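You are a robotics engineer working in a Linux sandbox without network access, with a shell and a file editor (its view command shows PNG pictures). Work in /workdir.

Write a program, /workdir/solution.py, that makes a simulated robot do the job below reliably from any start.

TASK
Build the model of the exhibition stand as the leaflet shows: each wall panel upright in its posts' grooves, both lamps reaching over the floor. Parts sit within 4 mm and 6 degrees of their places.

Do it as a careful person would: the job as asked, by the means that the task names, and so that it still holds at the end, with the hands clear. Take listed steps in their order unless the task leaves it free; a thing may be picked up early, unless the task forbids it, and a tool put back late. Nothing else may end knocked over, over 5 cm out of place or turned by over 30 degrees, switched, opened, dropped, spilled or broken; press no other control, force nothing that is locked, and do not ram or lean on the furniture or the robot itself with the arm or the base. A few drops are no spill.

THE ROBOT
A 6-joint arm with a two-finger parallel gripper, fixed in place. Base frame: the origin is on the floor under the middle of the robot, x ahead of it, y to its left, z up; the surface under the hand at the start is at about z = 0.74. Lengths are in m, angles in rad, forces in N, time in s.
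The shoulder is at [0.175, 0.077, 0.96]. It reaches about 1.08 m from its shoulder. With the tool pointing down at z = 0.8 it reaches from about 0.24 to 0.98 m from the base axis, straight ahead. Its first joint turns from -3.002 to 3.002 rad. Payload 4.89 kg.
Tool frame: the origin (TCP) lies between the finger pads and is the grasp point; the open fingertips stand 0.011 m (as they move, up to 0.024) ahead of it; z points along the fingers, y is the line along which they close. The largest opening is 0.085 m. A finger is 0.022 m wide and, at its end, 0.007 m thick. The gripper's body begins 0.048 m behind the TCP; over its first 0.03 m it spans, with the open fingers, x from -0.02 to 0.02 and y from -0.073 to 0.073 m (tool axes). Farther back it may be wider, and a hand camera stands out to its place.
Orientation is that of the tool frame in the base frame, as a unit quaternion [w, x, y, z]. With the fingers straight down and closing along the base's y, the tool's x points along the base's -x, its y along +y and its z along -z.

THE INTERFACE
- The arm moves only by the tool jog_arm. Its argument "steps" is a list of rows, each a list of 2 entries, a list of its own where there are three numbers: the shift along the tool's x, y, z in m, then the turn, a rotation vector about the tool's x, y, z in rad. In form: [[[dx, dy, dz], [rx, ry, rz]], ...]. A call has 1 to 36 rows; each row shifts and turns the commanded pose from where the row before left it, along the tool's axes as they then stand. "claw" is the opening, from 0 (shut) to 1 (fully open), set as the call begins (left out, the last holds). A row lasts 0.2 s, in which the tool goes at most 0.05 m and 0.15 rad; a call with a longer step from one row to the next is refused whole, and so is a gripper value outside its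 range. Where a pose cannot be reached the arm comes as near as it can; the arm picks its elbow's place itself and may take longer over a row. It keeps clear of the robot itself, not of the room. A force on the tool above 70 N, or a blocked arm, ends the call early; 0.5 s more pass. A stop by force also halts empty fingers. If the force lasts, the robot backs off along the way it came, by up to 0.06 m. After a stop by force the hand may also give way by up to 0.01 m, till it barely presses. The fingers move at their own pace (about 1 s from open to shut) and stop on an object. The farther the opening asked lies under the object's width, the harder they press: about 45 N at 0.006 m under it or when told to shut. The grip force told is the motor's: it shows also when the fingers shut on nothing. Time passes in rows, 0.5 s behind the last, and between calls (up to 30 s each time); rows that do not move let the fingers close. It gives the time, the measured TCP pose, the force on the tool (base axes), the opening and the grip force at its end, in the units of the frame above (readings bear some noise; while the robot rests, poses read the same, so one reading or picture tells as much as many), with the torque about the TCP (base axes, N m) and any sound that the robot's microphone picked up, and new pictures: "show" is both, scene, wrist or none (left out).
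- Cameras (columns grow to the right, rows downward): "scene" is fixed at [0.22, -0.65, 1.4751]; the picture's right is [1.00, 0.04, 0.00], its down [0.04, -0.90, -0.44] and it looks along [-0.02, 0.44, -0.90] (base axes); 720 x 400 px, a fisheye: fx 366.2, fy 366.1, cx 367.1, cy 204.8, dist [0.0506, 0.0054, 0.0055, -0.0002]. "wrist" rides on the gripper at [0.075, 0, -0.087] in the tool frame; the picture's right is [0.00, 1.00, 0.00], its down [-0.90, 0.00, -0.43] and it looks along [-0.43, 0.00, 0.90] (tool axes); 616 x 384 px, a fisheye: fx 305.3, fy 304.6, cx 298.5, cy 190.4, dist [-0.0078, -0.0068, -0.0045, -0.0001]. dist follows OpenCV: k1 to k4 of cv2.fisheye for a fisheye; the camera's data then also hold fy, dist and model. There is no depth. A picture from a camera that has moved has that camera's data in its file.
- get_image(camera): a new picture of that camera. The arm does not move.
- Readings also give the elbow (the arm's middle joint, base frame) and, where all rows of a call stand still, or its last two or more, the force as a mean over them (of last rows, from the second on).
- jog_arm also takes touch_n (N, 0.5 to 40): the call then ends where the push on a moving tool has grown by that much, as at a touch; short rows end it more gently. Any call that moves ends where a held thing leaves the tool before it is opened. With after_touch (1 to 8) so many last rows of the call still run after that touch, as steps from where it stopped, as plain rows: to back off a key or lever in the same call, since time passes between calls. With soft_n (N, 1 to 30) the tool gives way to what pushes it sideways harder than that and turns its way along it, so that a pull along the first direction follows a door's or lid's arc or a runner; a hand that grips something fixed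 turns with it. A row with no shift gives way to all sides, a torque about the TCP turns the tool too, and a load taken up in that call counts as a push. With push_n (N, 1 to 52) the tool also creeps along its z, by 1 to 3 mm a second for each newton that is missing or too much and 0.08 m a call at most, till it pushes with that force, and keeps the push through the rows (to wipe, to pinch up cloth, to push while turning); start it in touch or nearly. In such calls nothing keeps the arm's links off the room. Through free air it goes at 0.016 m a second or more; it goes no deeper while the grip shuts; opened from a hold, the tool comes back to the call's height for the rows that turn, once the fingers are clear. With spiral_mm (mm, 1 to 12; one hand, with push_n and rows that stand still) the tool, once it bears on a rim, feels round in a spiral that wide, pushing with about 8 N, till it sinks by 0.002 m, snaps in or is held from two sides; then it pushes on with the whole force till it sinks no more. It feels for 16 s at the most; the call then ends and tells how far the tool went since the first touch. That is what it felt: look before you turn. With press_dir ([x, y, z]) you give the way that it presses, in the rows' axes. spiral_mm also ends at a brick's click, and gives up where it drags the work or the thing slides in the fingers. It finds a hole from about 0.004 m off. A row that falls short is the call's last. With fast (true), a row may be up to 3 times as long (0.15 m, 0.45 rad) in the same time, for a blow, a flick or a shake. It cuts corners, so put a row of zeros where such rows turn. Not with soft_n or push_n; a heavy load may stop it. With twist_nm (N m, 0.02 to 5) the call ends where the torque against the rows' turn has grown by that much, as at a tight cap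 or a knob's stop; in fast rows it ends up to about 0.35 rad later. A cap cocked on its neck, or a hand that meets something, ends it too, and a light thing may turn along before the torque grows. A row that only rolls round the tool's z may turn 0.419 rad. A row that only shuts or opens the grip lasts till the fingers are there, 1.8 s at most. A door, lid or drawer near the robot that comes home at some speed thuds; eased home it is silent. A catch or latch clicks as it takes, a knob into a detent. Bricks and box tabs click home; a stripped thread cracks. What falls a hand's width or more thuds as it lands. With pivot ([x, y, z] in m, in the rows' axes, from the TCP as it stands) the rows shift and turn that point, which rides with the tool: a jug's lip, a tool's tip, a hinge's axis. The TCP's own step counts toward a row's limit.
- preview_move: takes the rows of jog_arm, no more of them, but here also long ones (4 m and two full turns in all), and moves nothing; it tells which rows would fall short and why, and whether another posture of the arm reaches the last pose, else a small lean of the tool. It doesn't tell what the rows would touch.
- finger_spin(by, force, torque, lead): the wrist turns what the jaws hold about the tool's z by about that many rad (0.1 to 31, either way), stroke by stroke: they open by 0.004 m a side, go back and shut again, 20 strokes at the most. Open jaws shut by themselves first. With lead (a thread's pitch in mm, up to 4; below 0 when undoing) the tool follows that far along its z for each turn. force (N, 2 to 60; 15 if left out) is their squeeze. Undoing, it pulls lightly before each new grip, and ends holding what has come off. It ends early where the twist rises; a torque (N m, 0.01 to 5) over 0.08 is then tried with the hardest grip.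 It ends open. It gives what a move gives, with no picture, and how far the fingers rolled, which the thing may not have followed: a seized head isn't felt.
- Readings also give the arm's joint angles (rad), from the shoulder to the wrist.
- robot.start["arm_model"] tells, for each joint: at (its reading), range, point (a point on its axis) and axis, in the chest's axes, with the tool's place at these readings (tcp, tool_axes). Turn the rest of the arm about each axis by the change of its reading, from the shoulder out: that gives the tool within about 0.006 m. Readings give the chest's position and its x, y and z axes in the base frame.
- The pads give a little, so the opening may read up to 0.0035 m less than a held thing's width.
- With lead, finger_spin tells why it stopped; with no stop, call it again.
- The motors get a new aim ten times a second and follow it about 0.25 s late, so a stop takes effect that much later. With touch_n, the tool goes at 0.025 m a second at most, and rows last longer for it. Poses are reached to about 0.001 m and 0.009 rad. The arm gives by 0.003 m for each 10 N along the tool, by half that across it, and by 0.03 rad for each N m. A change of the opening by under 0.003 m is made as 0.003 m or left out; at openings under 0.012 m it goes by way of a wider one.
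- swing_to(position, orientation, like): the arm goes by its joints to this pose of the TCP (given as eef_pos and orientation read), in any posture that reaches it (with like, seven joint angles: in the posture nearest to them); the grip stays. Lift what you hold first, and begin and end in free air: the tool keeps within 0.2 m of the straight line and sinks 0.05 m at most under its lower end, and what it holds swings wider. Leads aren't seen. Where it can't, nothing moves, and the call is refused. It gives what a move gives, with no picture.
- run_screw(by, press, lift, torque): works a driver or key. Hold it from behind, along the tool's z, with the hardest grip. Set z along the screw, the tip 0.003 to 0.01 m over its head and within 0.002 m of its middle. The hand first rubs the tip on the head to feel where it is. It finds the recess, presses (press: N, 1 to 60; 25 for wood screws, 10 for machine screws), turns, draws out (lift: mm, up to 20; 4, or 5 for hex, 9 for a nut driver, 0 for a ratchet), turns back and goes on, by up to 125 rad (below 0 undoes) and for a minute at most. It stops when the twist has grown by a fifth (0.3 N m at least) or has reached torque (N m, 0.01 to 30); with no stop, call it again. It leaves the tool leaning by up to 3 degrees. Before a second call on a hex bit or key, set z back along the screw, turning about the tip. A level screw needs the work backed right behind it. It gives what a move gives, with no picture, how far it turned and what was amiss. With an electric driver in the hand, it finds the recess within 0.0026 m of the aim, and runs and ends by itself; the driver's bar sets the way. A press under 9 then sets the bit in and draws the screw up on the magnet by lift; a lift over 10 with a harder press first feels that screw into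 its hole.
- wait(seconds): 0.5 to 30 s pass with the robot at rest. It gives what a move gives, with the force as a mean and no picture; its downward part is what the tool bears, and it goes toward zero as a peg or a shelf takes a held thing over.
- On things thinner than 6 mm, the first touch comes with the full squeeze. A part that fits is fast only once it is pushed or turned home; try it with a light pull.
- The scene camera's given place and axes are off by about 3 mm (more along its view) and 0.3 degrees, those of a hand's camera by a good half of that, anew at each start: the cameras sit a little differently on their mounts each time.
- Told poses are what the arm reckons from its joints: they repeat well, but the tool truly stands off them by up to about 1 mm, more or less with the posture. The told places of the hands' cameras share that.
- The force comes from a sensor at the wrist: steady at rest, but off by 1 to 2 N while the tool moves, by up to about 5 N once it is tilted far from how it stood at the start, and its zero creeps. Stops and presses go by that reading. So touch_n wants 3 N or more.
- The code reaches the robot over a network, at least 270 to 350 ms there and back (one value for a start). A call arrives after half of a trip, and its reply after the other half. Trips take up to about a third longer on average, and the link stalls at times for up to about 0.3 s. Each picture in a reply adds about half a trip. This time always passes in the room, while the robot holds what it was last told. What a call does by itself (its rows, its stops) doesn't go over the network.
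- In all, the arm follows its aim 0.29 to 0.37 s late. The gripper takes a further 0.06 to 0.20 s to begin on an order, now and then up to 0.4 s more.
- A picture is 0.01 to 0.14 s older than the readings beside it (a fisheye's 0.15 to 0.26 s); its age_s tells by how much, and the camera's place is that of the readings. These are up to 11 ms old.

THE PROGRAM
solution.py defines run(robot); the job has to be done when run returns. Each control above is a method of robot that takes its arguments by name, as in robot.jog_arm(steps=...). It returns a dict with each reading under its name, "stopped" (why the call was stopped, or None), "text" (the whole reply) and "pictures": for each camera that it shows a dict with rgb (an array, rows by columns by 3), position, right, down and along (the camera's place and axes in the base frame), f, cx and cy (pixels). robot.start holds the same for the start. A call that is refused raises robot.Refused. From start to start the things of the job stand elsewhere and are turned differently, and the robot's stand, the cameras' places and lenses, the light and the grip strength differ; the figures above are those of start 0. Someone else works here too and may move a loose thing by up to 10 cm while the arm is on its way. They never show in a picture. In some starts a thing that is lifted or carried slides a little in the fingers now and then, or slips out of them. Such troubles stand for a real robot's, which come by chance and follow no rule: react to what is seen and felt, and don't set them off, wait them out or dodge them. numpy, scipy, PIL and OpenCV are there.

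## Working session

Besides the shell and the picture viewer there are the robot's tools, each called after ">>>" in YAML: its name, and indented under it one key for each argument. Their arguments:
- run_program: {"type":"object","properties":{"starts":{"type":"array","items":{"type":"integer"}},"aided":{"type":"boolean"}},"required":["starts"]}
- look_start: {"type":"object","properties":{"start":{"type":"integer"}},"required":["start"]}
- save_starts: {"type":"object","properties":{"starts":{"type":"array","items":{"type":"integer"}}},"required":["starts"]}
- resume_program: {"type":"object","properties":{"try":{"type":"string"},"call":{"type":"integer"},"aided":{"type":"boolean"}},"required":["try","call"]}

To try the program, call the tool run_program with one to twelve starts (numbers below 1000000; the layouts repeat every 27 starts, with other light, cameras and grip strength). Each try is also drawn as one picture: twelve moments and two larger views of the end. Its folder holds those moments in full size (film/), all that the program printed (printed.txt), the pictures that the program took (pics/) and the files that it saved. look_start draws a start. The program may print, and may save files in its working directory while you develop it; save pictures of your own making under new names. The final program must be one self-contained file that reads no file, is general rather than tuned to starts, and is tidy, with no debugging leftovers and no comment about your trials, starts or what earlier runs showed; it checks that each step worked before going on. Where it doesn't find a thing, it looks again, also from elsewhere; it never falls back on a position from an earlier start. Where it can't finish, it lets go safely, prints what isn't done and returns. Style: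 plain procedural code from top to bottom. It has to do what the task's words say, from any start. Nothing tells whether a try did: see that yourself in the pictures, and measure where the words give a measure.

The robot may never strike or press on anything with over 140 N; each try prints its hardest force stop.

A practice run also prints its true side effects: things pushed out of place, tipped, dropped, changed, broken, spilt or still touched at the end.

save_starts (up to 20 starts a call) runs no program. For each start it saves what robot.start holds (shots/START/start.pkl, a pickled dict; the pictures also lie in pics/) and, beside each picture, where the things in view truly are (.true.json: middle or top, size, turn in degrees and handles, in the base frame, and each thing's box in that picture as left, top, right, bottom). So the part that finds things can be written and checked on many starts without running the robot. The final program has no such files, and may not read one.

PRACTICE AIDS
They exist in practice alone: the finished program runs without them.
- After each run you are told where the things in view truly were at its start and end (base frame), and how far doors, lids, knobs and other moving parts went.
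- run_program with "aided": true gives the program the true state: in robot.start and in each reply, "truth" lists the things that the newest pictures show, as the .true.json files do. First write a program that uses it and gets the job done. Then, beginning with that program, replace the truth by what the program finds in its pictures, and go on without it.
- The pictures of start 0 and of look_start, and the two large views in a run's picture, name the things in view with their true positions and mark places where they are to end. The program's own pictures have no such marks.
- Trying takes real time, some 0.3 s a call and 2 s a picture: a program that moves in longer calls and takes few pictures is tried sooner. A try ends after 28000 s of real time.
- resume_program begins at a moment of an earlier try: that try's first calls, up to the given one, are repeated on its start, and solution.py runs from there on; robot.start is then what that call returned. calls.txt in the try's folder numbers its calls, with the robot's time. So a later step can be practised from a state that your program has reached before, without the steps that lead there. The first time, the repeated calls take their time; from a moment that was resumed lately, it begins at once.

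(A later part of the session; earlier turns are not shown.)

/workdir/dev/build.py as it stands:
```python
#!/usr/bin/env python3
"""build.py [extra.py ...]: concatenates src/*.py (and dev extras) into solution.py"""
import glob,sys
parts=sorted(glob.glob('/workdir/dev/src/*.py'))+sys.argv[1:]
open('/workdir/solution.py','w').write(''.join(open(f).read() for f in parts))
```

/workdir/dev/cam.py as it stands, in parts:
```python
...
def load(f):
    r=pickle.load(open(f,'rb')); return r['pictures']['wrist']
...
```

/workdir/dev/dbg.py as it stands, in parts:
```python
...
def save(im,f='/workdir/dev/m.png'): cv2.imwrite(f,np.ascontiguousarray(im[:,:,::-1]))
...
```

```bash
cd /workdir/dev; cat ../runs/049_start442/log.txt; python3 build.py; python3 lint.py; diff final_045.py /workdir/solution.py; awk 'length>120' /workdir/solution.py | wc -l; rm -rf src_bak_050; cp -r src src_bak_050; cp /workdir/solution.py final_050.py
```

```text
[219] aim [ 0.23 -0.2  -0.18] [ 0.04  0.04 -0.05]
[219] ===== ['orange panel'] held None doubt [] 390 s
[220]   plan orange panel 0.2 [ -0.     0.   106.07] [  0. 180.   0.] 0.021
[221]   confirm orange panel 1 0.85 [ 0.16  0.65 -0.26] [-0.08  0.02 -0.1 ]
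[225]   took 2.8 [0.15 0.   0.61] [ 0.   -0.01  0.  ]
[227]   hold 0.94 [-4.87  0.75  0.29] [ 0.05 -0.06  0.07]
[227]   floor True 0.83 [ 1.   -0.12 -0.09] [-0.  -0.  -0.1]
[227]   seat [-0.4   1.37  0.  ] [0. 0. 0.]
[229]   steer 1 [ 0.17  0.32 -0.16] [-0.05 -0.07 -0.02]
[231]   hold 0.9 [0.01 0.04 0.11] [0.02 0.09 0.03]
[234]   POKE orange panel True [-0.02  0.22 -0.47] [ 0.18 -0.01 -0.04] [-1.5, -1.7, 0.5]
[236]   floor True 0.93 [-0.73 -0.02  0.25] [-0.01  0.02  0.2 ]
[236]   confirm orange panel 1 0.86 [-0.01  0.54 -1.11] [-0.05 -0.11 -0.29]
[236] ===== ['white panel'] held None doubt [] 446 s
[237]   plan orange panel 0.2 [ -0.     0.   106.07] [  0. 180.   0.] 0.021
[238]   confirm orange panel 1 0.9 [ 0.38  0.4  -0.26] [-0.04  0.02 -0.09]
[242]   took 2.8 [-0.63  0.    0.87] [0.   0.25 0.  ]
[242]   TROUBLE in do_next forced
[242] ===== ['orange panel'] held orange panel doubt [] 459 s
[242]   SET_DOWN orange panel [283.1 593.4 743.8] yaw -45.0 tilt [0.3 0.2]
[245]   hold 0.91 [-0.07  0.77 -0.18] [0.11 0.09 0.01]
[249]   steer 3 [-0.17  0.06 -0.29] [ 0.19 -0.06  0.15]
[251]   hold 0.73 [-0.01  0.05  0.  ] [-0.09 -0.07  0.15]
[253]   POKE orange panel True [0.19 0.88 0.93] [0.34 0.01 0.  ] [-0.7, 0.0, 1.0]
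[255]   confirm orange panel 1 0.88 [ 0.7   0.07 -0.48] [-3.35  0.1   0.07]
[255] ===== ['orange panel'] held None doubt [] 486 s
[256]   plan orange panel 0.3 [ -0.     0.   106.07] [  0. 180.   0.] 0.021
[257]   confirm orange panel 1 0.94 [ 0.31 -0.55 -0.37] [-0.27 -0.07 -0.34]
[261]   took 2.8 [-0.63  0.    0.88] [0.   0.23 0.  ]
[264]   hold 0.94 [ 0.51  0.77 -0.6 ] [ 0.05 -0.17  0.06]
[264]   floor True 0.84 [ 0.27 -0.06 -0.03] [ 0.02  0.   -0.15]
[264]   seat [-0.02  0.23 -0.  ] [0. 0. 0.]
[267]   steer 2 [-0.25  0.14  0.29] [ 0.08  0.34 -0.06]
[269]   hold 0.9 [-0.38  0.    0.42] [ 0.05 -0.34  0.02]
[272]   POKE orange panel True [-0.03  0.12 -0.44] [-0.05 -0.14 -0.07] [-0.2, -0.9, 0.6]
[274]   floor True 0.89 [ 0.12  0.19 -0.13] [ 0.01 -0.01  0.06]
[274]   confirm orange panel 1 0.9 [-0.01  0.68 -1.35] [-0.09 -0.15 -0.1 ]
[274] ===== ['white panel'] held None doubt [] 539 s
[274] END 539
2174 lines
unused ['run'] dups []
1226c1226,1227
<     A panel leans to either side in its rack, so it is fitted from several leans."""
---
>     A panel leans to either side in its rack, so it is fitted from several leans.
>     On its seat the grooves hide its ends, so there the fit may not shift it lengthwise."""
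1232a1234,1237
>     elif thing.kind in PANELS and thing.seat is not None:
>         found = [fit(views, form, T, (0.1, 3, 1, 0.7, 0.3, 6), others, T, reaches)
>                  for reaches in ((3, 1.5), (10, 6, 3, 1.5))]
>         T, agreement, _ = max(found, key=lambda f: f[1])
1687a1693,1701
> def measure_hold_afresh(job, view):
>     """Measures the hold as if the part had been taken beside the point that was meant, and keeps the best."""
>     found = []
>     for aside in (0, -7, 7):
>         agreement = measure_hold(job, view, job.first_hold @ pose(X * aside * MM), 45)
>         found.append((agreement - 0.05 * (aside != 0), job.hold))
>     job.hold = job.first_hold = best_of(found)[1]
> 
> 
1858a1873,1874
>         if kind in PANELS and attempt % 4 == 3:
>             measure_hold_afresh(job, view)
1901a1918,1926
> def place_of_return(job, part):
>     """Where the held part came from; but a panel that stood upright will stand again only in its slot."""
>     if part.kind not in PANELS or not is_upright(part.pose) or rack_round(job, part.pose):
>         return part.pose
>     slots = [part.home, part.home @ turn(Z * np.pi)]
>     free = room(job, [T @ inverse(job.hold) for T in slots], hand_boxes(job.width), obstacles_but(job, part))
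>     return slots[free.argmax()]
> 
> 
1903c1928
<     """After a failed step: a part that is still held goes back to where it came from.
---
>     """After a failed step: a part that is still held is put back.
1907c1932
<         set_down(job, part.pose)
---
>         set_down(job, place_of_return(job, part))
0
```

>>> run_program:
  starts: [448,449,450,451,452,453,454,455,456,457,458,459]

```text
start 448: the program ran to its end; ended at 943 s after 333 calls; force stops 0; side effects: none; picture: runs/050_start448/film.png
truly, at the start (base frame, m): model floor middle [0.691, -0.348, 0.754], turned 45.0 degrees; grooved post middle [0.52, -0.491, 0.821], turned -135.0 degrees; grooved post middle [0.484, -0.527, 0.821], turned -135.0 degrees; grooved post middle [0.555, -0.527, 0.821], turned -135.0 degrees; grooved post middle [0.52, -0.562, 0.821], turned -135.0 degrees; grooved post middle [0.59, -0.562, 0.821], turned -135.0 degrees; grooved post middle [0.555, -0.598, 0.821], turned -135.0 degrees; white wall panel middle [0.836, -0.03, 0.804], turned -135.0 degrees; orange wall panel middle [0.878, -0.072, 0.804], turned -135.0 degrees; teal wall panel middle [0.921, -0.115, 0.804], turned -135.0 degrees; purple wall panel middle [0.96, -0.154, 0.804], turned -135.0 degrees; model counter middle [0.622, -0.593, 0.766], turned -116.0 degrees; model plinth middle [0.373, -0.456, 0.765], turned 167.0 degrees; model tower middle [0.443, -0.711, 0.778], turned -45.0 degrees; model table middle [0.476, -0.421, 0.769], turned 38.0 degrees; fascia beam middle [0.635, -0.134, 0.751], turned 38.0 degrees
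truly, at the end (base frame, m): model floor middle [0.691, -0.348, 0.754], turned 45.0 degrees; grooved post middle [0.659, -0.251, 0.823], turned 135.0 degrees; grooved post middle [0.594, -0.316, 0.823], turned 45.0 degrees; grooved post middle [0.724, -0.186, 0.823], turned -135.0 degrees; grooved post middle [0.529, -0.381, 0.823], turned 136.0 degrees; grooved post middle [0.854, -0.315, 0.823], turned 135.0 degrees; grooved post middle [0.659, -0.511, 0.823], turned 45.0 degrees; white wall panel middle [0.626, -0.283, 0.828], turned -135.0 degrees; orange wall panel middle [0.691, -0.219, 0.828], turned -135.0 degrees; teal wall panel middle [0.562, -0.347, 0.828], turned 45.0 degrees; purple wall panel middle [0.594, -0.446, 0.828], turned 135.0 degrees; model counter middle [0.773, -0.331, 0.788], turned 45.0 degrees; model plinth middle [0.603, -0.387, 0.787], turned 135.0 degrees; model tower middle [0.726, -0.263, 0.8], turned -45.0 degrees; model table middle [0.684, -0.404, 0.791], turned -76.0 degrees; fascia beam middle [0.757, -0.413, 0.9], turned 45.0 degrees
The stand is built.

start 449: the program ran to its end; ended at 1140 s after 368 calls; force stops 0; side effects: none; picture: runs/050_start449/film.png
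truly, at the start (base frame, m): model floor middle [0.47, 0.698, 0.754], turned -39.0 degrees; grooved post middle [0.633, 0.52, 0.821], turned -45.0 degrees; grooved post middle [0.668, 0.485, 0.821], turned -45.0 degrees; grooved post middle [0.668, 0.555, 0.821], turned -45.0 degrees; grooved post middle [0.703, 0.52, 0.821], turned -45.0 degrees; grooved post middle [0.703, 0.591, 0.821], turned -45.0 degrees; grooved post middle [0.739, 0.555, 0.821], turned -45.0 degrees; white wall panel middle [0.171, 0.836, 0.804], turned -45.0 degrees; orange wall panel middle [0.213, 0.878, 0.804], turned -45.0 degrees; teal wall panel middle [0.256, 0.921, 0.804], turned -45.0 degrees; purple wall panel middle [0.295, 0.96, 0.804], turned -45.0 degrees; model counter middle [0.808, 0.523, 0.766], turned -91.0 degrees; model plinth middle [0.479, 0.43, 0.765], turned -119.0 degrees; model tower middle [0.576, 0.408, 0.778], turned 104.0 degrees; model table middle [0.704, 0.282, 0.769], turned 48.0 degrees; fascia beam middle [0.312, 0.596, 0.751], turned 144.0 degrees
truly, at the end (base frame, m): model floor middle [0.448, 0.664, 0.754], turned -38.0 degrees; grooved post middle [0.613, 0.65, 0.823], turned 52.0 degrees; grooved post middle [0.499, 0.506, 0.823], turned 52.0 degrees; grooved post middle [0.541, 0.707, 0.823], turned -38.0 degrees; grooved post middle [0.283, 0.677, 0.823], turned -38.0 degrees; grooved post middle [0.397, 0.822, 0.823], turned -38.0 degrees; grooved post middle [0.469, 0.764, 0.823], turned -38.0 degrees; white wall panel middle [0.505, 0.736, 0.828], turned 142.0 degrees; orange wall panel middle [0.577, 0.679, 0.828], turned 142.0 degrees; teal wall panel middle [0.434, 0.792, 0.828], turned -38.0 degrees; purple wall panel middle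 [0.34, 0.75, 0.828], turned -128.0 degrees; model counter middle [0.475, 0.585, 0.788], turned 142.0 degrees; model plinth middle [0.399, 0.747, 0.787], turned -38.0 degrees; model tower middle [0.536, 0.638, 0.8], turned 52.0 degrees; model table middle [0.391, 0.664, 0.791], turned 94.0 degrees; fascia beam middle [0.391, 0.591, 0.9], turned -38.0 degrees
The stand is built.

start 450: the program ran to its end; ended at 1039 s after 340 calls; force stops 0; side effects: none; picture: runs/050_start450/film.png
truly, at the start (base frame, m): model floor middle [0.509, 0.613, 0.754], turned -44.0 degrees; grooved post middle [0.704, 0.449, 0.821], turned -45.0 degrees; grooved post middle [0.739, 0.414, 0.821], turned -45.0 degrees; grooved post middle [0.739, 0.484, 0.821], turned -45.0 degrees; grooved post middle [0.774, 0.449, 0.821], turned -45.0 degrees; grooved post middle [0.774, 0.52, 0.821], turned -45.0 degrees; grooved post middle [0.81, 0.484, 0.821], turned -45.0 degrees; white wall panel middle [0.242, 0.765, 0.804], turned -45.0 degrees; orange wall panel middle [0.284, 0.807, 0.804], turned -45.0 degrees; teal wall panel middle [0.327, 0.85, 0.804], turned -45.0 degrees; purple wall panel middle [0.366, 0.89, 0.804], turned -45.0 degrees; model counter middle [0.842, 0.365, 0.766], turned -97.0 degrees; model plinth middle [0.525, 0.354, 0.765], turned -165.0 degrees; model tower middle [0.782, 0.61, 0.778], turned 64.0 degrees; model table middle [0.661, 0.282, 0.769], turned 18.0 degrees; fascia beam middle [0.339, 0.562, 0.751], turned -46.0 degrees
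truly, at the end (base frame, m): model floor middle [0.509, 0.613, 0.754], turned -44.0 degrees; grooved post middle [0.672, 0.584, 0.823], turned 46.0 degrees; grooved post middle [0.606, 0.648, 0.823], turned 46.0 degrees; grooved post middle [0.472, 0.775, 0.823], turned -44.0 degrees; grooved post middle [0.539, 0.711, 0.823], turned -44.0 degrees; grooved post middle [0.545, 0.451, 0.823], turned 46.0 degrees; grooved post middle [0.345, 0.641, 0.823], turned -44.0 degrees; white wall panel middle [0.572, 0.68, 0.828], turned 136.0 degrees; orange wall panel middle [0.639, 0.616, 0.828], turned 136.0 degrees; teal wall panel middle [0.37, 0.848, 0.813], turned -45.0 degrees; purple wall panel middle [0.37, 0.893, 0.804], turned -45.0 degrees; model counter middle [0.529, 0.532, 0.788], turned 136.0 degrees; model plinth middle [0.468, 0.7, 0.787], turned 136.0 degrees; model tower middle [0.595, 0.579, 0.8], turned 137.0 degrees; model table middle [0.452, 0.618, 0.791], turned 73.0 degrees; fascia beam middle [0.339, 0.562, 0.751], turned -46.0 degrees
Trouble: the post slipped out of the fingers.
Trouble: the fingers met something on their way to the post.
Trouble: there is no way to bring the post to its place.
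Trouble: the post was not where it had been.
Trouble: the teal panel slipped out of the fingers.
Trouble: there is no way to bring the teal panel to its place.
Trouble: there is no way to bring the teal panel to its place.
Trouble: there is no way to bring the teal panel to its place.
Trouble: there is no way to bring the teal panel to its place.
Trouble: there is no way to bring the teal panel to its place.
Not done: teal panel, purple panel, lamp, lamp, beam.

start 451: the program ran to its end; ended at 935 s after 269 calls; force stops 0; side effects: none; picture: runs/050_start451/film.png
truly, at the start (base frame, m): model floor middle [0.552, 0.539, 0.754], turned -45.0 degrees; grooved post middle [0.668, 0.343, 0.821], turned -45.0 degrees; grooved post middle [0.704, 0.308, 0.821], turned -45.0 degrees; grooved post middle [0.704, 0.378, 0.821], turned -45.0 degrees; grooved post middle [0.739, 0.343, 0.821], turned -45.0 degrees; grooved post middle [0.739, 0.414, 0.821], turned -45.0 degrees; grooved post middle [0.774, 0.378, 0.821], turned -45.0 degrees; white wall panel middle [0.206, 0.659, 0.804], turned -45.0 degrees; orange wall panel middle [0.249, 0.701, 0.804], turned -45.0 degrees; teal wall panel middle [0.291, 0.744, 0.804], turned -45.0 degrees; purple wall panel middle [0.331, 0.784, 0.804], turned -45.0 degrees; model counter middle [0.841, 0.293, 0.766], turned -75.0 degrees; model plinth middle [0.874, 0.347, 0.765], turned -31.0 degrees; model tower middle [0.906, 0.259, 0.778], turned 131.0 degrees; model table middle [0.634, 0.235, 0.769], turned -21.0 degrees; fascia beam middle [0.305, 0.45, 0.751], turned -52.0 degrees
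truly, at the end (base frame, m): model floor middle [0.552, 0.539, 0.754], turned -45.0 degrees; grooved post middle [0.65, 0.571, 0.823], turned 45.0 degrees; grooved post middle [0.585, 0.376, 0.823], turned 45.0 degrees; grooved post middle [0.585, 0.636, 0.823], turned -45.0 degrees; grooved post middle [0.39, 0.571, 0.823], turned -45.0 degrees; grooved post middle [0.52, 0.701, 0.823], turned -45.0 degrees; grooved post middle [0.715, 0.507, 0.823], turned -45.0 degrees; white wall panel middle [0.306, 0.705, 0.763], turned -32.0 degrees; orange wall panel middle [0.682, 0.539, 0.828], turned 135.0 degrees; teal wall panel middle [0.553, 0.669, 0.828], turned 135.0 degrees; purple wall panel middle [0.334, 0.787, 0.804], turned -45.0 degrees; model counter middle [0.57, 0.457, 0.788], turned 135.0 degrees; model plinth middle [0.513, 0.627, 0.787], turned -45.0 degrees; model tower middle [0.637, 0.503, 0.8], turned -135.0 degrees; model table middle [0.496, 0.546, 0.791], turned 25.0 degrees; fascia beam middle [0.305, 0.45, 0.751], turned -52.0 degrees
Trouble: the white panel slipped out of the fingers.
Trouble: the white panel is not to be seen.
Trouble: there is no way to bring the white panel to its place.
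Trouble: there is no way to bring the white panel to its place.
Trouble: there is no way to bring the white panel to its place.
Trouble: there is no way to bring the white panel to its place.
Trouble: there is no way to bring the white panel to its place.
Not done: white panel, purple panel, lamp, lamp, beam.

start 452: the program ran to its end; ended at 890 s after 304 calls; force stops 0; side effects: none; picture: runs/050_start452/film.png
truly, at the start (base frame, m): model floor middle [0.456, 0.607, 0.754], turned 130.0 degrees; grooved post middle [0.598, 0.414, 0.821], turned -45.0 degrees; grooved post middle [0.633, 0.378, 0.821], turned -45.0 degrees; grooved post middle [0.633, 0.449, 0.821], turned -45.0 degrees; grooved post middle [0.668, 0.414, 0.821], turned -45.0 degrees; grooved post middle [0.668, 0.484, 0.821], turned -45.0 degrees; grooved post middle [0.704, 0.449, 0.821], turned -45.0 degrees; white wall panel middle [0.136, 0.73, 0.804], turned -45.0 degrees; orange wall panel middle [0.178, 0.772, 0.804], turned -45.0 degrees; teal wall panel middle [0.221, 0.815, 0.804], turned -45.0 degrees; purple wall panel middle [0.26, 0.854, 0.804], turned -45.0 degrees; model counter middle [0.498, 0.335, 0.766], turned 167.0 degrees; model plinth middle [0.385, 0.414, 0.765], turned 21.0 degrees; model tower middle [0.694, 0.348, 0.778], turned -179.0 degrees; model table middle [0.608, 0.252, 0.769], turned 38.0 degrees; fascia beam middle [0.278, 0.446, 0.751], turned -47.0 degrees
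truly, at the end (base frame, m): model floor middle [0.456, 0.607, 0.754], turned 130.0 degrees; grooved post middle [0.356, 0.582, 0.823], turned 40.0 degrees; grooved post middle [0.475, 0.442, 0.823], turned 40.0 degrees; grooved post middle [0.297, 0.653, 0.823], turned -50.0 degrees; grooved post middle [0.416, 0.512, 0.823], turned -50.0 degrees; grooved post middle [0.438, 0.771, 0.823], turned -50.0 degrees; grooved post middle [0.616, 0.561, 0.823], turned -50.0 degrees; white wall panel middle [0.386, 0.548, 0.828], turned -50.0 degrees; orange wall panel middle [0.327, 0.618, 0.828], turned -50.0 degrees; teal wall panel middle [0.446, 0.477, 0.828], turned 130.0 degrees; purple wall panel middle [0.545, 0.5, 0.828], turned -140.0 degrees; model counter middle [0.446, 0.689, 0.788], turned -50.0 degrees; model plinth middle [0.488, 0.515, 0.787], turned -50.0 degrees; model tower middle [0.375, 0.649, 0.8], turned 130.0 degrees; model table middle [0.512, 0.595, 0.791], turned 76.0 degrees; fascia beam middle [0.526, 0.666, 0.9], turned -50.0 degrees
The stand is built.

start 453: the program ran to its end; ended at 925 s after 336 calls; force stops 0; side effects: none; picture: runs/050_start453/film.png
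truly, at the start (base frame, m): model floor middle [0.55, 0.582, 0.754], turned 148.0 degrees; grooved post middle [0.704, 0.378, 0.821], turned -45.0 degrees; grooved post middle [0.739, 0.343, 0.821], turned -45.0 degrees; grooved post middle [0.739, 0.414, 0.821], turned -45.0 degrees; grooved post middle [0.774, 0.378, 0.821], turned -45.0 degrees; grooved post middle [0.774, 0.449, 0.821], turned -45.0 degrees; grooved post middle [0.81, 0.414, 0.821], turned -45.0 degrees; white wall panel middle [0.242, 0.694, 0.804], turned -45.0 degrees; orange wall panel middle [0.284, 0.737, 0.804], turned -45.0 degrees; teal wall panel middle [0.327, 0.779, 0.804], turned -45.0 degrees; purple wall panel middle [0.366, 0.819, 0.804], turned -45.0 degrees; model counter middle [0.619, 0.301, 0.766], turned 150.0 degrees; model plinth middle [0.707, 0.28, 0.765], turned -34.0 degrees; model tower middle [0.864, 0.372, 0.778], turned -107.0 degrees; model table middle [0.926, 0.225, 0.769], turned -115.0 degrees; fascia beam middle [0.445, 0.383, 0.751], turned -47.0 degrees
truly, at the end (base frame, m): model floor middle [0.55, 0.582, 0.754], turned 148.0 degrees; grooved post middle [0.541, 0.479, 0.823], turned 58.0 degrees; grooved post middle [0.384, 0.576, 0.823], turned 58.0 degrees; grooved post middle [0.619, 0.431, 0.823], turned -32.0 degrees; grooved post middle [0.463, 0.528, 0.823], turned -32.0 degrees; grooved post middle [0.716, 0.587, 0.823], turned -32.0 degrees; grooved post middle [0.482, 0.733, 0.823], turned -32.0 degrees; white wall panel middle [0.502, 0.504, 0.828], turned 148.0 degrees; orange wall panel middle [0.423, 0.553, 0.828], turned 148.0 degrees; teal wall panel middle [0.579, 0.456, 0.828], turned 148.0 degrees; purple wall panel middle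 [0.667, 0.509, 0.828], turned -122.0 degrees; model counter middle [0.515, 0.657, 0.788], turned 148.0 degrees; model plinth middle [0.608, 0.504, 0.787], turned -32.0 degrees; model tower middle [0.459, 0.597, 0.8], turned -122.0 degrees; model table middle [0.607, 0.587, 0.791], turned -82.0 degrees; fascia beam middle [0.599, 0.66, 0.9], turned -32.0 degrees
The stand is built.

start 454: the program ran to its end; ended at 905 s after 311 calls; force stops 0; side effects: none; picture: runs/050_start454/film.png
truly, at the start (base frame, m): model floor middle [0.612, 0.522, 0.754], turned -42.0 degrees; grooved post middle [0.739, 0.343, 0.821], turned -45.0 degrees; grooved post middle [0.774, 0.308, 0.821], turned -45.0 degrees; grooved post middle [0.774, 0.378, 0.821], turned -45.0 degrees; grooved post middle [0.81, 0.343, 0.821], turned -45.0 degrees; grooved post middle [0.81, 0.414, 0.821], turned -45.0 degrees; grooved post middle [0.845, 0.378, 0.821], turned -45.0 degrees; white wall panel middle [0.277, 0.659, 0.804], turned -45.0 degrees; orange wall panel middle [0.32, 0.701, 0.804], turned -45.0 degrees; teal wall panel middle [0.362, 0.744, 0.804], turned -45.0 degrees; purple wall panel middle [0.402, 0.784, 0.804], turned -45.0 degrees; model counter middle [0.622, 0.224, 0.766], turned -133.0 degrees; model plinth middle [0.726, 0.222, 0.765], turned 5.0 degrees; model tower middle [0.883, 0.512, 0.778], turned -147.0 degrees; model table middle [0.692, 0.281, 0.769], turned 136.0 degrees; fascia beam middle [0.496, 0.357, 0.751], turned -54.0 degrees
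truly, at the end (base frame, m): model floor middle [0.612, 0.522, 0.754], turned -42.0 degrees; grooved post middle [0.639, 0.621, 0.823], turned 48.0 degrees; grooved post middle [0.448, 0.545, 0.823], turned 48.0 degrees; grooved post middle [0.571, 0.682, 0.823], turned -42.0 degrees; grooved post middle [0.654, 0.361, 0.823], turned -42.0 degrees; grooved post middle [0.776, 0.499, 0.823], turned -42.0 degrees; grooved post middle [0.708, 0.56, 0.823], turned -42.0 degrees; white wall panel middle [0.673, 0.591, 0.828], turned 138.0 degrees; orange wall panel middle [0.742, 0.529, 0.828], turned 138.0 degrees; teal wall panel middle [0.606, 0.652, 0.828], turned 138.0 degrees; purple wall panel middle [0.511, 0.614, 0.828], turned 48.0 degrees; model counter middle [0.634, 0.442, 0.788], turned 138.0 degrees; model plinth middle [0.568, 0.608, 0.787], turned -42.0 degrees; model tower middle [0.699, 0.491, 0.8], turned -132.0 degrees; model table middle [0.555, 0.526, 0.791], turned -174.0 degrees; fascia beam middle [0.551, 0.453, 0.9], turned -42.0 degrees
The stand is built.

start 455: the program ran to its end; ended at 894 s after 311 calls; force stops 0; side effects: none; picture: runs/050_start455/film.png
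truly, at the start (base frame, m): model floor middle [0.317, 0.631, 0.754], turned 146.0 degrees; grooved post middle [0.491, 0.449, 0.821], turned -45.0 degrees; grooved post middle [0.527, 0.414, 0.821], turned -45.0 degrees; grooved post middle [0.527, 0.484, 0.821], turned -45.0 degrees; grooved post middle [0.562, 0.449, 0.821], turned -45.0 degrees; grooved post middle [0.562, 0.52, 0.821], turned -45.0 degrees; grooved post middle [0.598, 0.484, 0.821], turned -45.0 degrees; white wall panel middle [0.03, 0.765, 0.804], turned -45.0 degrees; orange wall panel middle [0.072, 0.807, 0.804], turned -45.0 degrees; teal wall panel middle [0.115, 0.85, 0.804], turned -45.0 degrees; purple wall panel middle [0.154, 0.89, 0.804], turned -45.0 degrees; model counter middle [0.49, 0.251, 0.766], turned -54.0 degrees; model plinth middle [0.655, 0.477, 0.765], turned -129.0 degrees; model tower middle [0.668, 0.235, 0.778], turned 172.0 degrees; model table middle [0.514, 0.164, 0.769], turned -97.0 degrees; fascia beam middle [0.241, 0.429, 0.751], turned -49.0 degrees
truly, at the end (base frame, m): model floor middle [0.317, 0.631, 0.754], turned 146.0 degrees; grooved post middle [0.227, 0.581, 0.823], turned 56.0 degrees; grooved post middle [0.379, 0.477, 0.823], turned 55.0 degrees; grooved post middle [0.151, 0.633, 0.823], turned -34.0 degrees; grooved post middle [0.303, 0.529, 0.823], turned -34.0 degrees; grooved post middle [0.256, 0.785, 0.823], turned -34.0 degrees; grooved post middle [0.483, 0.629, 0.823], turned -34.0 degrees; white wall panel middle [0.266, 0.555, 0.828], turned -34.0 degrees; orange wall panel middle [0.19, 0.607, 0.828], turned -34.0 degrees; teal wall panel middle [0.341, 0.504, 0.828], turned 146.0 degrees; purple wall panel middle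 [0.432, 0.553, 0.828], turned -124.0 degrees; model counter middle [0.285, 0.708, 0.788], turned 145.0 degrees; model plinth middle [0.372, 0.551, 0.787], turned 146.0 degrees; model tower middle [0.227, 0.65, 0.8], turned -124.0 degrees; model table middle [0.374, 0.634, 0.791], turned -45.0 degrees; fascia beam middle [0.37, 0.707, 0.9], turned -34.0 degrees
The stand is built.

start 456: the program ran to its end; ended at 1111 s after 433 calls; force stops 0; side effects: none; picture: runs/050_start456/film.png
truly, at the start (base frame, m): model floor middle [0.385, 0.675, 0.754], turned -48.0 degrees; grooved post middle [0.562, 0.449, 0.821], turned -45.0 degrees; grooved post middle [0.598, 0.414, 0.821], turned -45.0 degrees; grooved post middle [0.598, 0.484, 0.821], turned -45.0 degrees; grooved post middle [0.633, 0.449, 0.821], turned -45.0 degrees; grooved post middle [0.633, 0.52, 0.821], turned -45.0 degrees; grooved post middle [0.668, 0.484, 0.821], turned -45.0 degrees; white wall panel middle [0.1, 0.765, 0.804], turned -45.0 degrees; orange wall panel middle [0.143, 0.807, 0.804], turned -45.0 degrees; teal wall panel middle [0.185, 0.85, 0.804], turned -45.0 degrees; purple wall panel middle [0.225, 0.89, 0.804], turned -45.0 degrees; model counter middle [0.703, 0.551, 0.766], turned 165.0 degrees; model plinth middle [0.795, 0.682, 0.765], turned -85.0 degrees; model tower middle [0.696, 0.399, 0.778], turned -135.0 degrees; model table middle [0.507, 0.245, 0.769], turned -46.0 degrees; fascia beam middle [0.209, 0.561, 0.751], turned -44.0 degrees
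truly, at the end (base frame, m): model floor middle [0.385, 0.675, 0.754], turned -48.0 degrees; grooved post middle [0.546, 0.636, 0.823], turned 42.0 degrees; grooved post middle [0.411, 0.511, 0.823], turned 43.0 degrees; grooved post middle [0.484, 0.704, 0.823], turned 132.0 degrees; grooved post middle [0.224, 0.715, 0.823], turned -48.0 degrees; grooved post middle [0.36, 0.839, 0.823], turned -47.0 degrees; grooved post middle [0.422, 0.771, 0.823], turned -47.0 degrees; white wall panel middle [0.454, 0.737, 0.828], turned -48.0 degrees; orange wall panel middle [0.516, 0.669, 0.828], turned -47.0 degrees; teal wall panel middle [0.391, 0.805, 0.828], turned -48.0 degrees; purple wall panel middle [0.293, 0.777, 0.828], turned -137.0 degrees; model counter middle [0.399, 0.593, 0.788], turned -47.0 degrees; model plinth middle [0.35, 0.765, 0.787], turned -138.0 degrees; model tower middle [0.468, 0.636, 0.8], turned 132.0 degrees; model table middle [0.329, 0.685, 0.791], turned 26.0 degrees; fascia beam middle [0.318, 0.613, 0.9], turned -48.0 degrees
Trouble: the post slipped out of the fingers.
The stand is built.

start 457: the program ran to its end; ended at 912 s after 338 calls; force stops 0; side effects: none; picture: runs/050_start457/film.png
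truly, at the start (base frame, m): model floor middle [0.653, -0.035, 0.754], turned 101.0 degrees; grooved post middle [0.615, -0.28, 0.821], turned -90.0 degrees; grooved post middle [0.615, -0.33, 0.821], turned -90.0 degrees; grooved post middle [0.665, -0.28, 0.821], turned -90.0 degrees; grooved post middle [0.665, -0.33, 0.821], turned -90.0 degrees; grooved post middle [0.715, -0.28, 0.821], turned -90.0 degrees; grooved post middle [0.715, -0.33, 0.821], turned -90.0 degrees; white wall panel middle [0.512, 0.27, 0.804], turned -90.0 degrees; orange wall panel middle [0.572, 0.27, 0.804], turned -90.0 degrees; teal wall panel middle [0.632, 0.27, 0.804], turned -90.0 degrees; purple wall panel middle [0.688, 0.27, 0.804], turned -90.0 degrees; model counter middle [0.693, -0.372, 0.766], turned -167.0 degrees; model plinth middle [0.663, -0.509, 0.765], turned 82.0 degrees; model tower middle [0.437, -0.307, 0.778], turned 5.0 degrees; model table middle [0.542, -0.303, 0.769], turned -175.0 degrees; fascia beam middle [0.438, 0.005, 0.751], turned -93.0 degrees
truly, at the end (base frame, m): model floor middle [0.653, -0.035, 0.754], turned 101.0 degrees; grooved post middle [0.572, -0.097, 0.823], turned 11.0 degrees; grooved post middle [0.537, 0.083, 0.823], turned 11.0 degrees; grooved post middle [0.589, -0.188, 0.823], turned -79.0 degrees; grooved post middle [0.554, -0.007, 0.823], turned -79.0 degrees; grooved post middle [0.77, -0.153, 0.823], turned -79.0 degrees; grooved post middle [0.718, 0.118, 0.823], turned -79.0 degrees; white wall panel middle [0.564, -0.053, 0.828], turned -79.0 degrees; orange wall panel middle [0.546, 0.038, 0.828], turned -79.0 degrees; teal wall panel middle [0.58, -0.142, 0.828], turned 100.0 degrees; purple wall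 panel middle [0.679, -0.171, 0.828], turned 11.0 degrees; model counter middle [0.684, 0.043, 0.788], turned 100.0 degrees; model plinth middle [0.636, -0.13, 0.787], turned 101.0 degrees; model tower middle [0.603, 0.042, 0.8], turned 11.0 degrees; model table middle [0.696, -0.072, 0.791], turned -167.0 degrees; fascia beam middle [0.744, -0.017, 0.9], turned 101.0 degrees
Trouble: the lamp was not where it had been.
The stand is built.

start 458: the program ran to its end; ended at 896 s after 320 calls; force stops 0; side effects: none; picture: runs/050_start458/film.png
truly, at the start (base frame, m): model floor middle [0.429, 0.638, 0.754], turned -45.0 degrees; grooved post middle [0.597, 0.485, 0.821], turned -45.0 degrees; grooved post middle [0.633, 0.449, 0.821], turned -45.0 degrees; grooved post middle [0.633, 0.52, 0.821], turned -45.0 degrees; grooved post middle [0.668, 0.485, 0.821], turned -45.0 degrees; grooved post middle [0.668, 0.555, 0.821], turned -45.0 degrees; grooved post middle [0.703, 0.52, 0.821], turned -45.0 degrees; white wall panel middle [0.135, 0.8, 0.804], turned -45.0 degrees; orange wall panel middle [0.178, 0.843, 0.804], turned -45.0 degrees; teal wall panel middle [0.22, 0.885, 0.804], turned -45.0 degrees; purple wall panel middle [0.26, 0.925, 0.804], turned -45.0 degrees; model counter middle [0.476, 0.402, 0.766], turned -121.0 degrees; model plinth middle [0.571, 0.262, 0.765], turned 103.0 degrees; model tower middle [0.707, 0.619, 0.778], turned -122.0 degrees; model table middle [0.678, 0.393, 0.769], turned -103.0 degrees; fascia beam middle [0.304, 0.508, 0.751], turned -47.0 degrees
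truly, at the end (base frame, m): model floor middle [0.429, 0.638, 0.754], turned -45.0 degrees; grooved post middle [0.592, 0.606, 0.823], turned 45.0 degrees; grooved post middle [0.463, 0.475, 0.823], turned 45.0 degrees; grooved post middle [0.527, 0.671, 0.823], turned -45.0 degrees; grooved post middle [0.267, 0.67, 0.823], turned -45.0 degrees; grooved post middle [0.396, 0.8, 0.823], turned -45.0 degrees; grooved post middle [0.462, 0.736, 0.823], turned -45.0 degrees; white wall panel middle [0.494, 0.704, 0.828], turned -44.0 degrees; orange wall panel middle [0.559, 0.639, 0.828], turned 135.0 degrees; teal wall panel middle [0.429, 0.768, 0.828], turned -45.0 degrees; purple wall panel middle [0.332, 0.735, 0.828], turned -135.0 degrees; model counter middle [0.447, 0.557, 0.788], turned 135.0 degrees; model plinth middle [0.39, 0.726, 0.787], turned 135.0 degrees; model tower middle [0.514, 0.603, 0.8], turned 45.0 degrees; model table middle [0.373, 0.645, 0.791], turned -149.0 degrees; fascia beam middle [0.365, 0.573, 0.9], turned -45.0 degrees
The stand is built.

start 459: the program ran to its end; ended at 386 s after 109 calls; force stops 0; side effects: none; picture: runs/050_start459/film.png
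truly, at the start (base frame, m): model floor middle [0.42, -0.409, 0.754], turned -149.0 degrees; grooved post middle [0.237, -0.562, 0.821], turned -135.0 degrees; grooved post middle [0.202, -0.597, 0.821], turned -135.0 degrees; grooved post middle [0.272, -0.597, 0.821], turned -135.0 degrees; grooved post middle [0.237, -0.633, 0.821], turned -135.0 degrees; grooved post middle [0.308, -0.633, 0.821], turned -135.0 degrees; grooved post middle [0.272, -0.668, 0.821], turned -135.0 degrees; white wall panel middle [0.553, -0.1, 0.804], turned -135.0 degrees; orange wall panel middle [0.595, -0.143, 0.804], turned -135.0 degrees; teal wall panel middle [0.638, -0.185, 0.804], turned -135.0 degrees; purple wall panel middle [0.678, -0.225, 0.804], turned -135.0 degrees; model counter middle [0.052, -0.652, 0.766], turned 25.0 degrees; model plinth middle [0.391, -0.717, 0.765], turned 29.0 degrees; model tower middle [0.181, -0.492, 0.778], turned 121.0 degrees; model table middle [0.216, -0.75, 0.769], turned 48.0 degrees; fascia beam middle [0.231, -0.306, 0.751], turned -131.0 degrees
truly, at the end (base frame, m): model floor middle [0.42, -0.409, 0.754], turned -149.0 degrees; grooved post middle [0.237, -0.562, 0.821], turned -135.0 degrees; grooved post middle [0.202, -0.597, 0.821], turned -135.0 degrees; grooved post middle [0.272, -0.597, 0.821], turned -135.0 degrees; grooved post middle [0.237, -0.633, 0.821], turned -135.0 degrees; grooved post middle [0.308, -0.633, 0.821], turned -135.0 degrees; grooved post middle [0.272, -0.668, 0.821], turned -135.0 degrees; white wall panel middle [0.553, -0.1, 0.804], turned -135.0 degrees; orange wall panel middle [0.595, -0.143, 0.804], turned -135.0 degrees; teal wall panel middle [0.638, -0.185, 0.804],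 turned -135.0 degrees; purple wall panel middle [0.678, -0.225, 0.804], turned -135.0 degrees; model counter middle [0.009, -0.555, 0.753], turned 59.0 degrees; model plinth middle [0.515, -0.392, 0.787], turned 121.0 degrees; model tower middle [0.365, -0.483, 0.8], turned 31.0 degrees; model table middle [0.44, -0.356, 0.791], turned -16.0 degrees; fascia beam middle [0.231, -0.306, 0.751], turned -131.0 degrees
Trouble: the counter slipped out of the fingers.
Trouble: the arm did not arrive: it fell short.
Trouble: the arm did not arrive: it fell short.
Trouble: the arm did not arrive: it fell short.
Trouble: the arm did not arrive: it fell short.
Trouble: the arm did not arrive: it fell short.
Trouble: the arm did not arrive: it fell short.
Not done: counter, post, post, post, post, post, post, teal panel, white panel, orange panel, purple panel, lamp, lamp, beam.
```

```bash
cd /workdir; python3 - <<'E'
from PIL import Image, ImageDraw
import glob,json
W=Image.new('RGB',(3*616,3*404))
for r,s in enumerate((450,451,459)):
    fs=sorted(glob.glob(f'runs/050_start{s}/pics/*_wrist.png'))
    for k,f in enumerate(fs[-3:]):
        W.paste(Image.open(f),(k*616,r*404+20))
        ImageDraw.Draw(W).text((k*616+4,r*404+4),f+str(json.load(open(f[:-3]+'json'))['position']))
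    print(s,[f[-13:-10] for f in fs[-30:]])
W.save('/tmp/a.png')
E
tail -42 runs/050_start459/calls.txt | tr '\n' ';'
```

```text
450 ['291', '292', '294', '302', '311', '322', '324', '330', '331', '332', '335', '342', '349', '355', '358', '365', '369', '375', '376', '377', '378', '379', '380', '381', '382', '383', '384', '385', '386', '387']
451 ['273', '276', '282', '283', '285', '286', '288', '289', '290', '291', '292', '293', '294', '295', '297', '298', '299', '300', '301', '303', '304', '305', '306', '307', '308', '309', '310', '311', '312', '314']
459 ['008', '009', '011', '012', '014', '015', '017', '018', '020', '021', '023', '026', '031', '040', '050', '052', '061', '070', '073', '082', '087', '090', '097', '098', '100', '103', '112', '119', '122', '136']
68 240.1 s preview_move;69 247.3 s jog_arm;70 248.8 s jog_arm;71 252.2 s jog_arm;72 254.0 s jog_arm;73 255.5 s jog_arm;74 259.3 s jog_arm;75 263.4 s jog_arm;76 267.4 s jog_arm;77 273.2 s jog_arm;78 293.8 s preview_move;79 300.2 s jog_arm;80 301.7 s jog_arm;81 305.1 s jog_arm;82 307.6 s jog_arm;83 309.3 s jog_arm;84 314.6 s jog_arm;85 320.9 s jog_arm;86 324.2 s jog_arm;87 326.0 s jog_arm;88 328.6 s jog_arm;89 329.9 s jog_arm;90 331.1 s jog_arm;91 333.0 s jog_arm;92 334.6 s jog_arm;93 337.5 s jog_arm;94 343.9 s preview_move;95 350.6 s jog_arm;96 352.1 s jog_arm;97 355.5 s jog_arm;98 358.0 s jog_arm;99 359.6 s jog_arm;100 363.8 s jog_arm;101 365.1 s jog_arm;102 366.4 s jog_arm;103 367.7 s jog_arm;104 369.0 s jog_arm;105 377.3 s jog_arm;106 379.0 s jog_arm;107 380.7 s jog_arm;108 383.5 s jog_arm;109 386.0 s jog_arm;
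```

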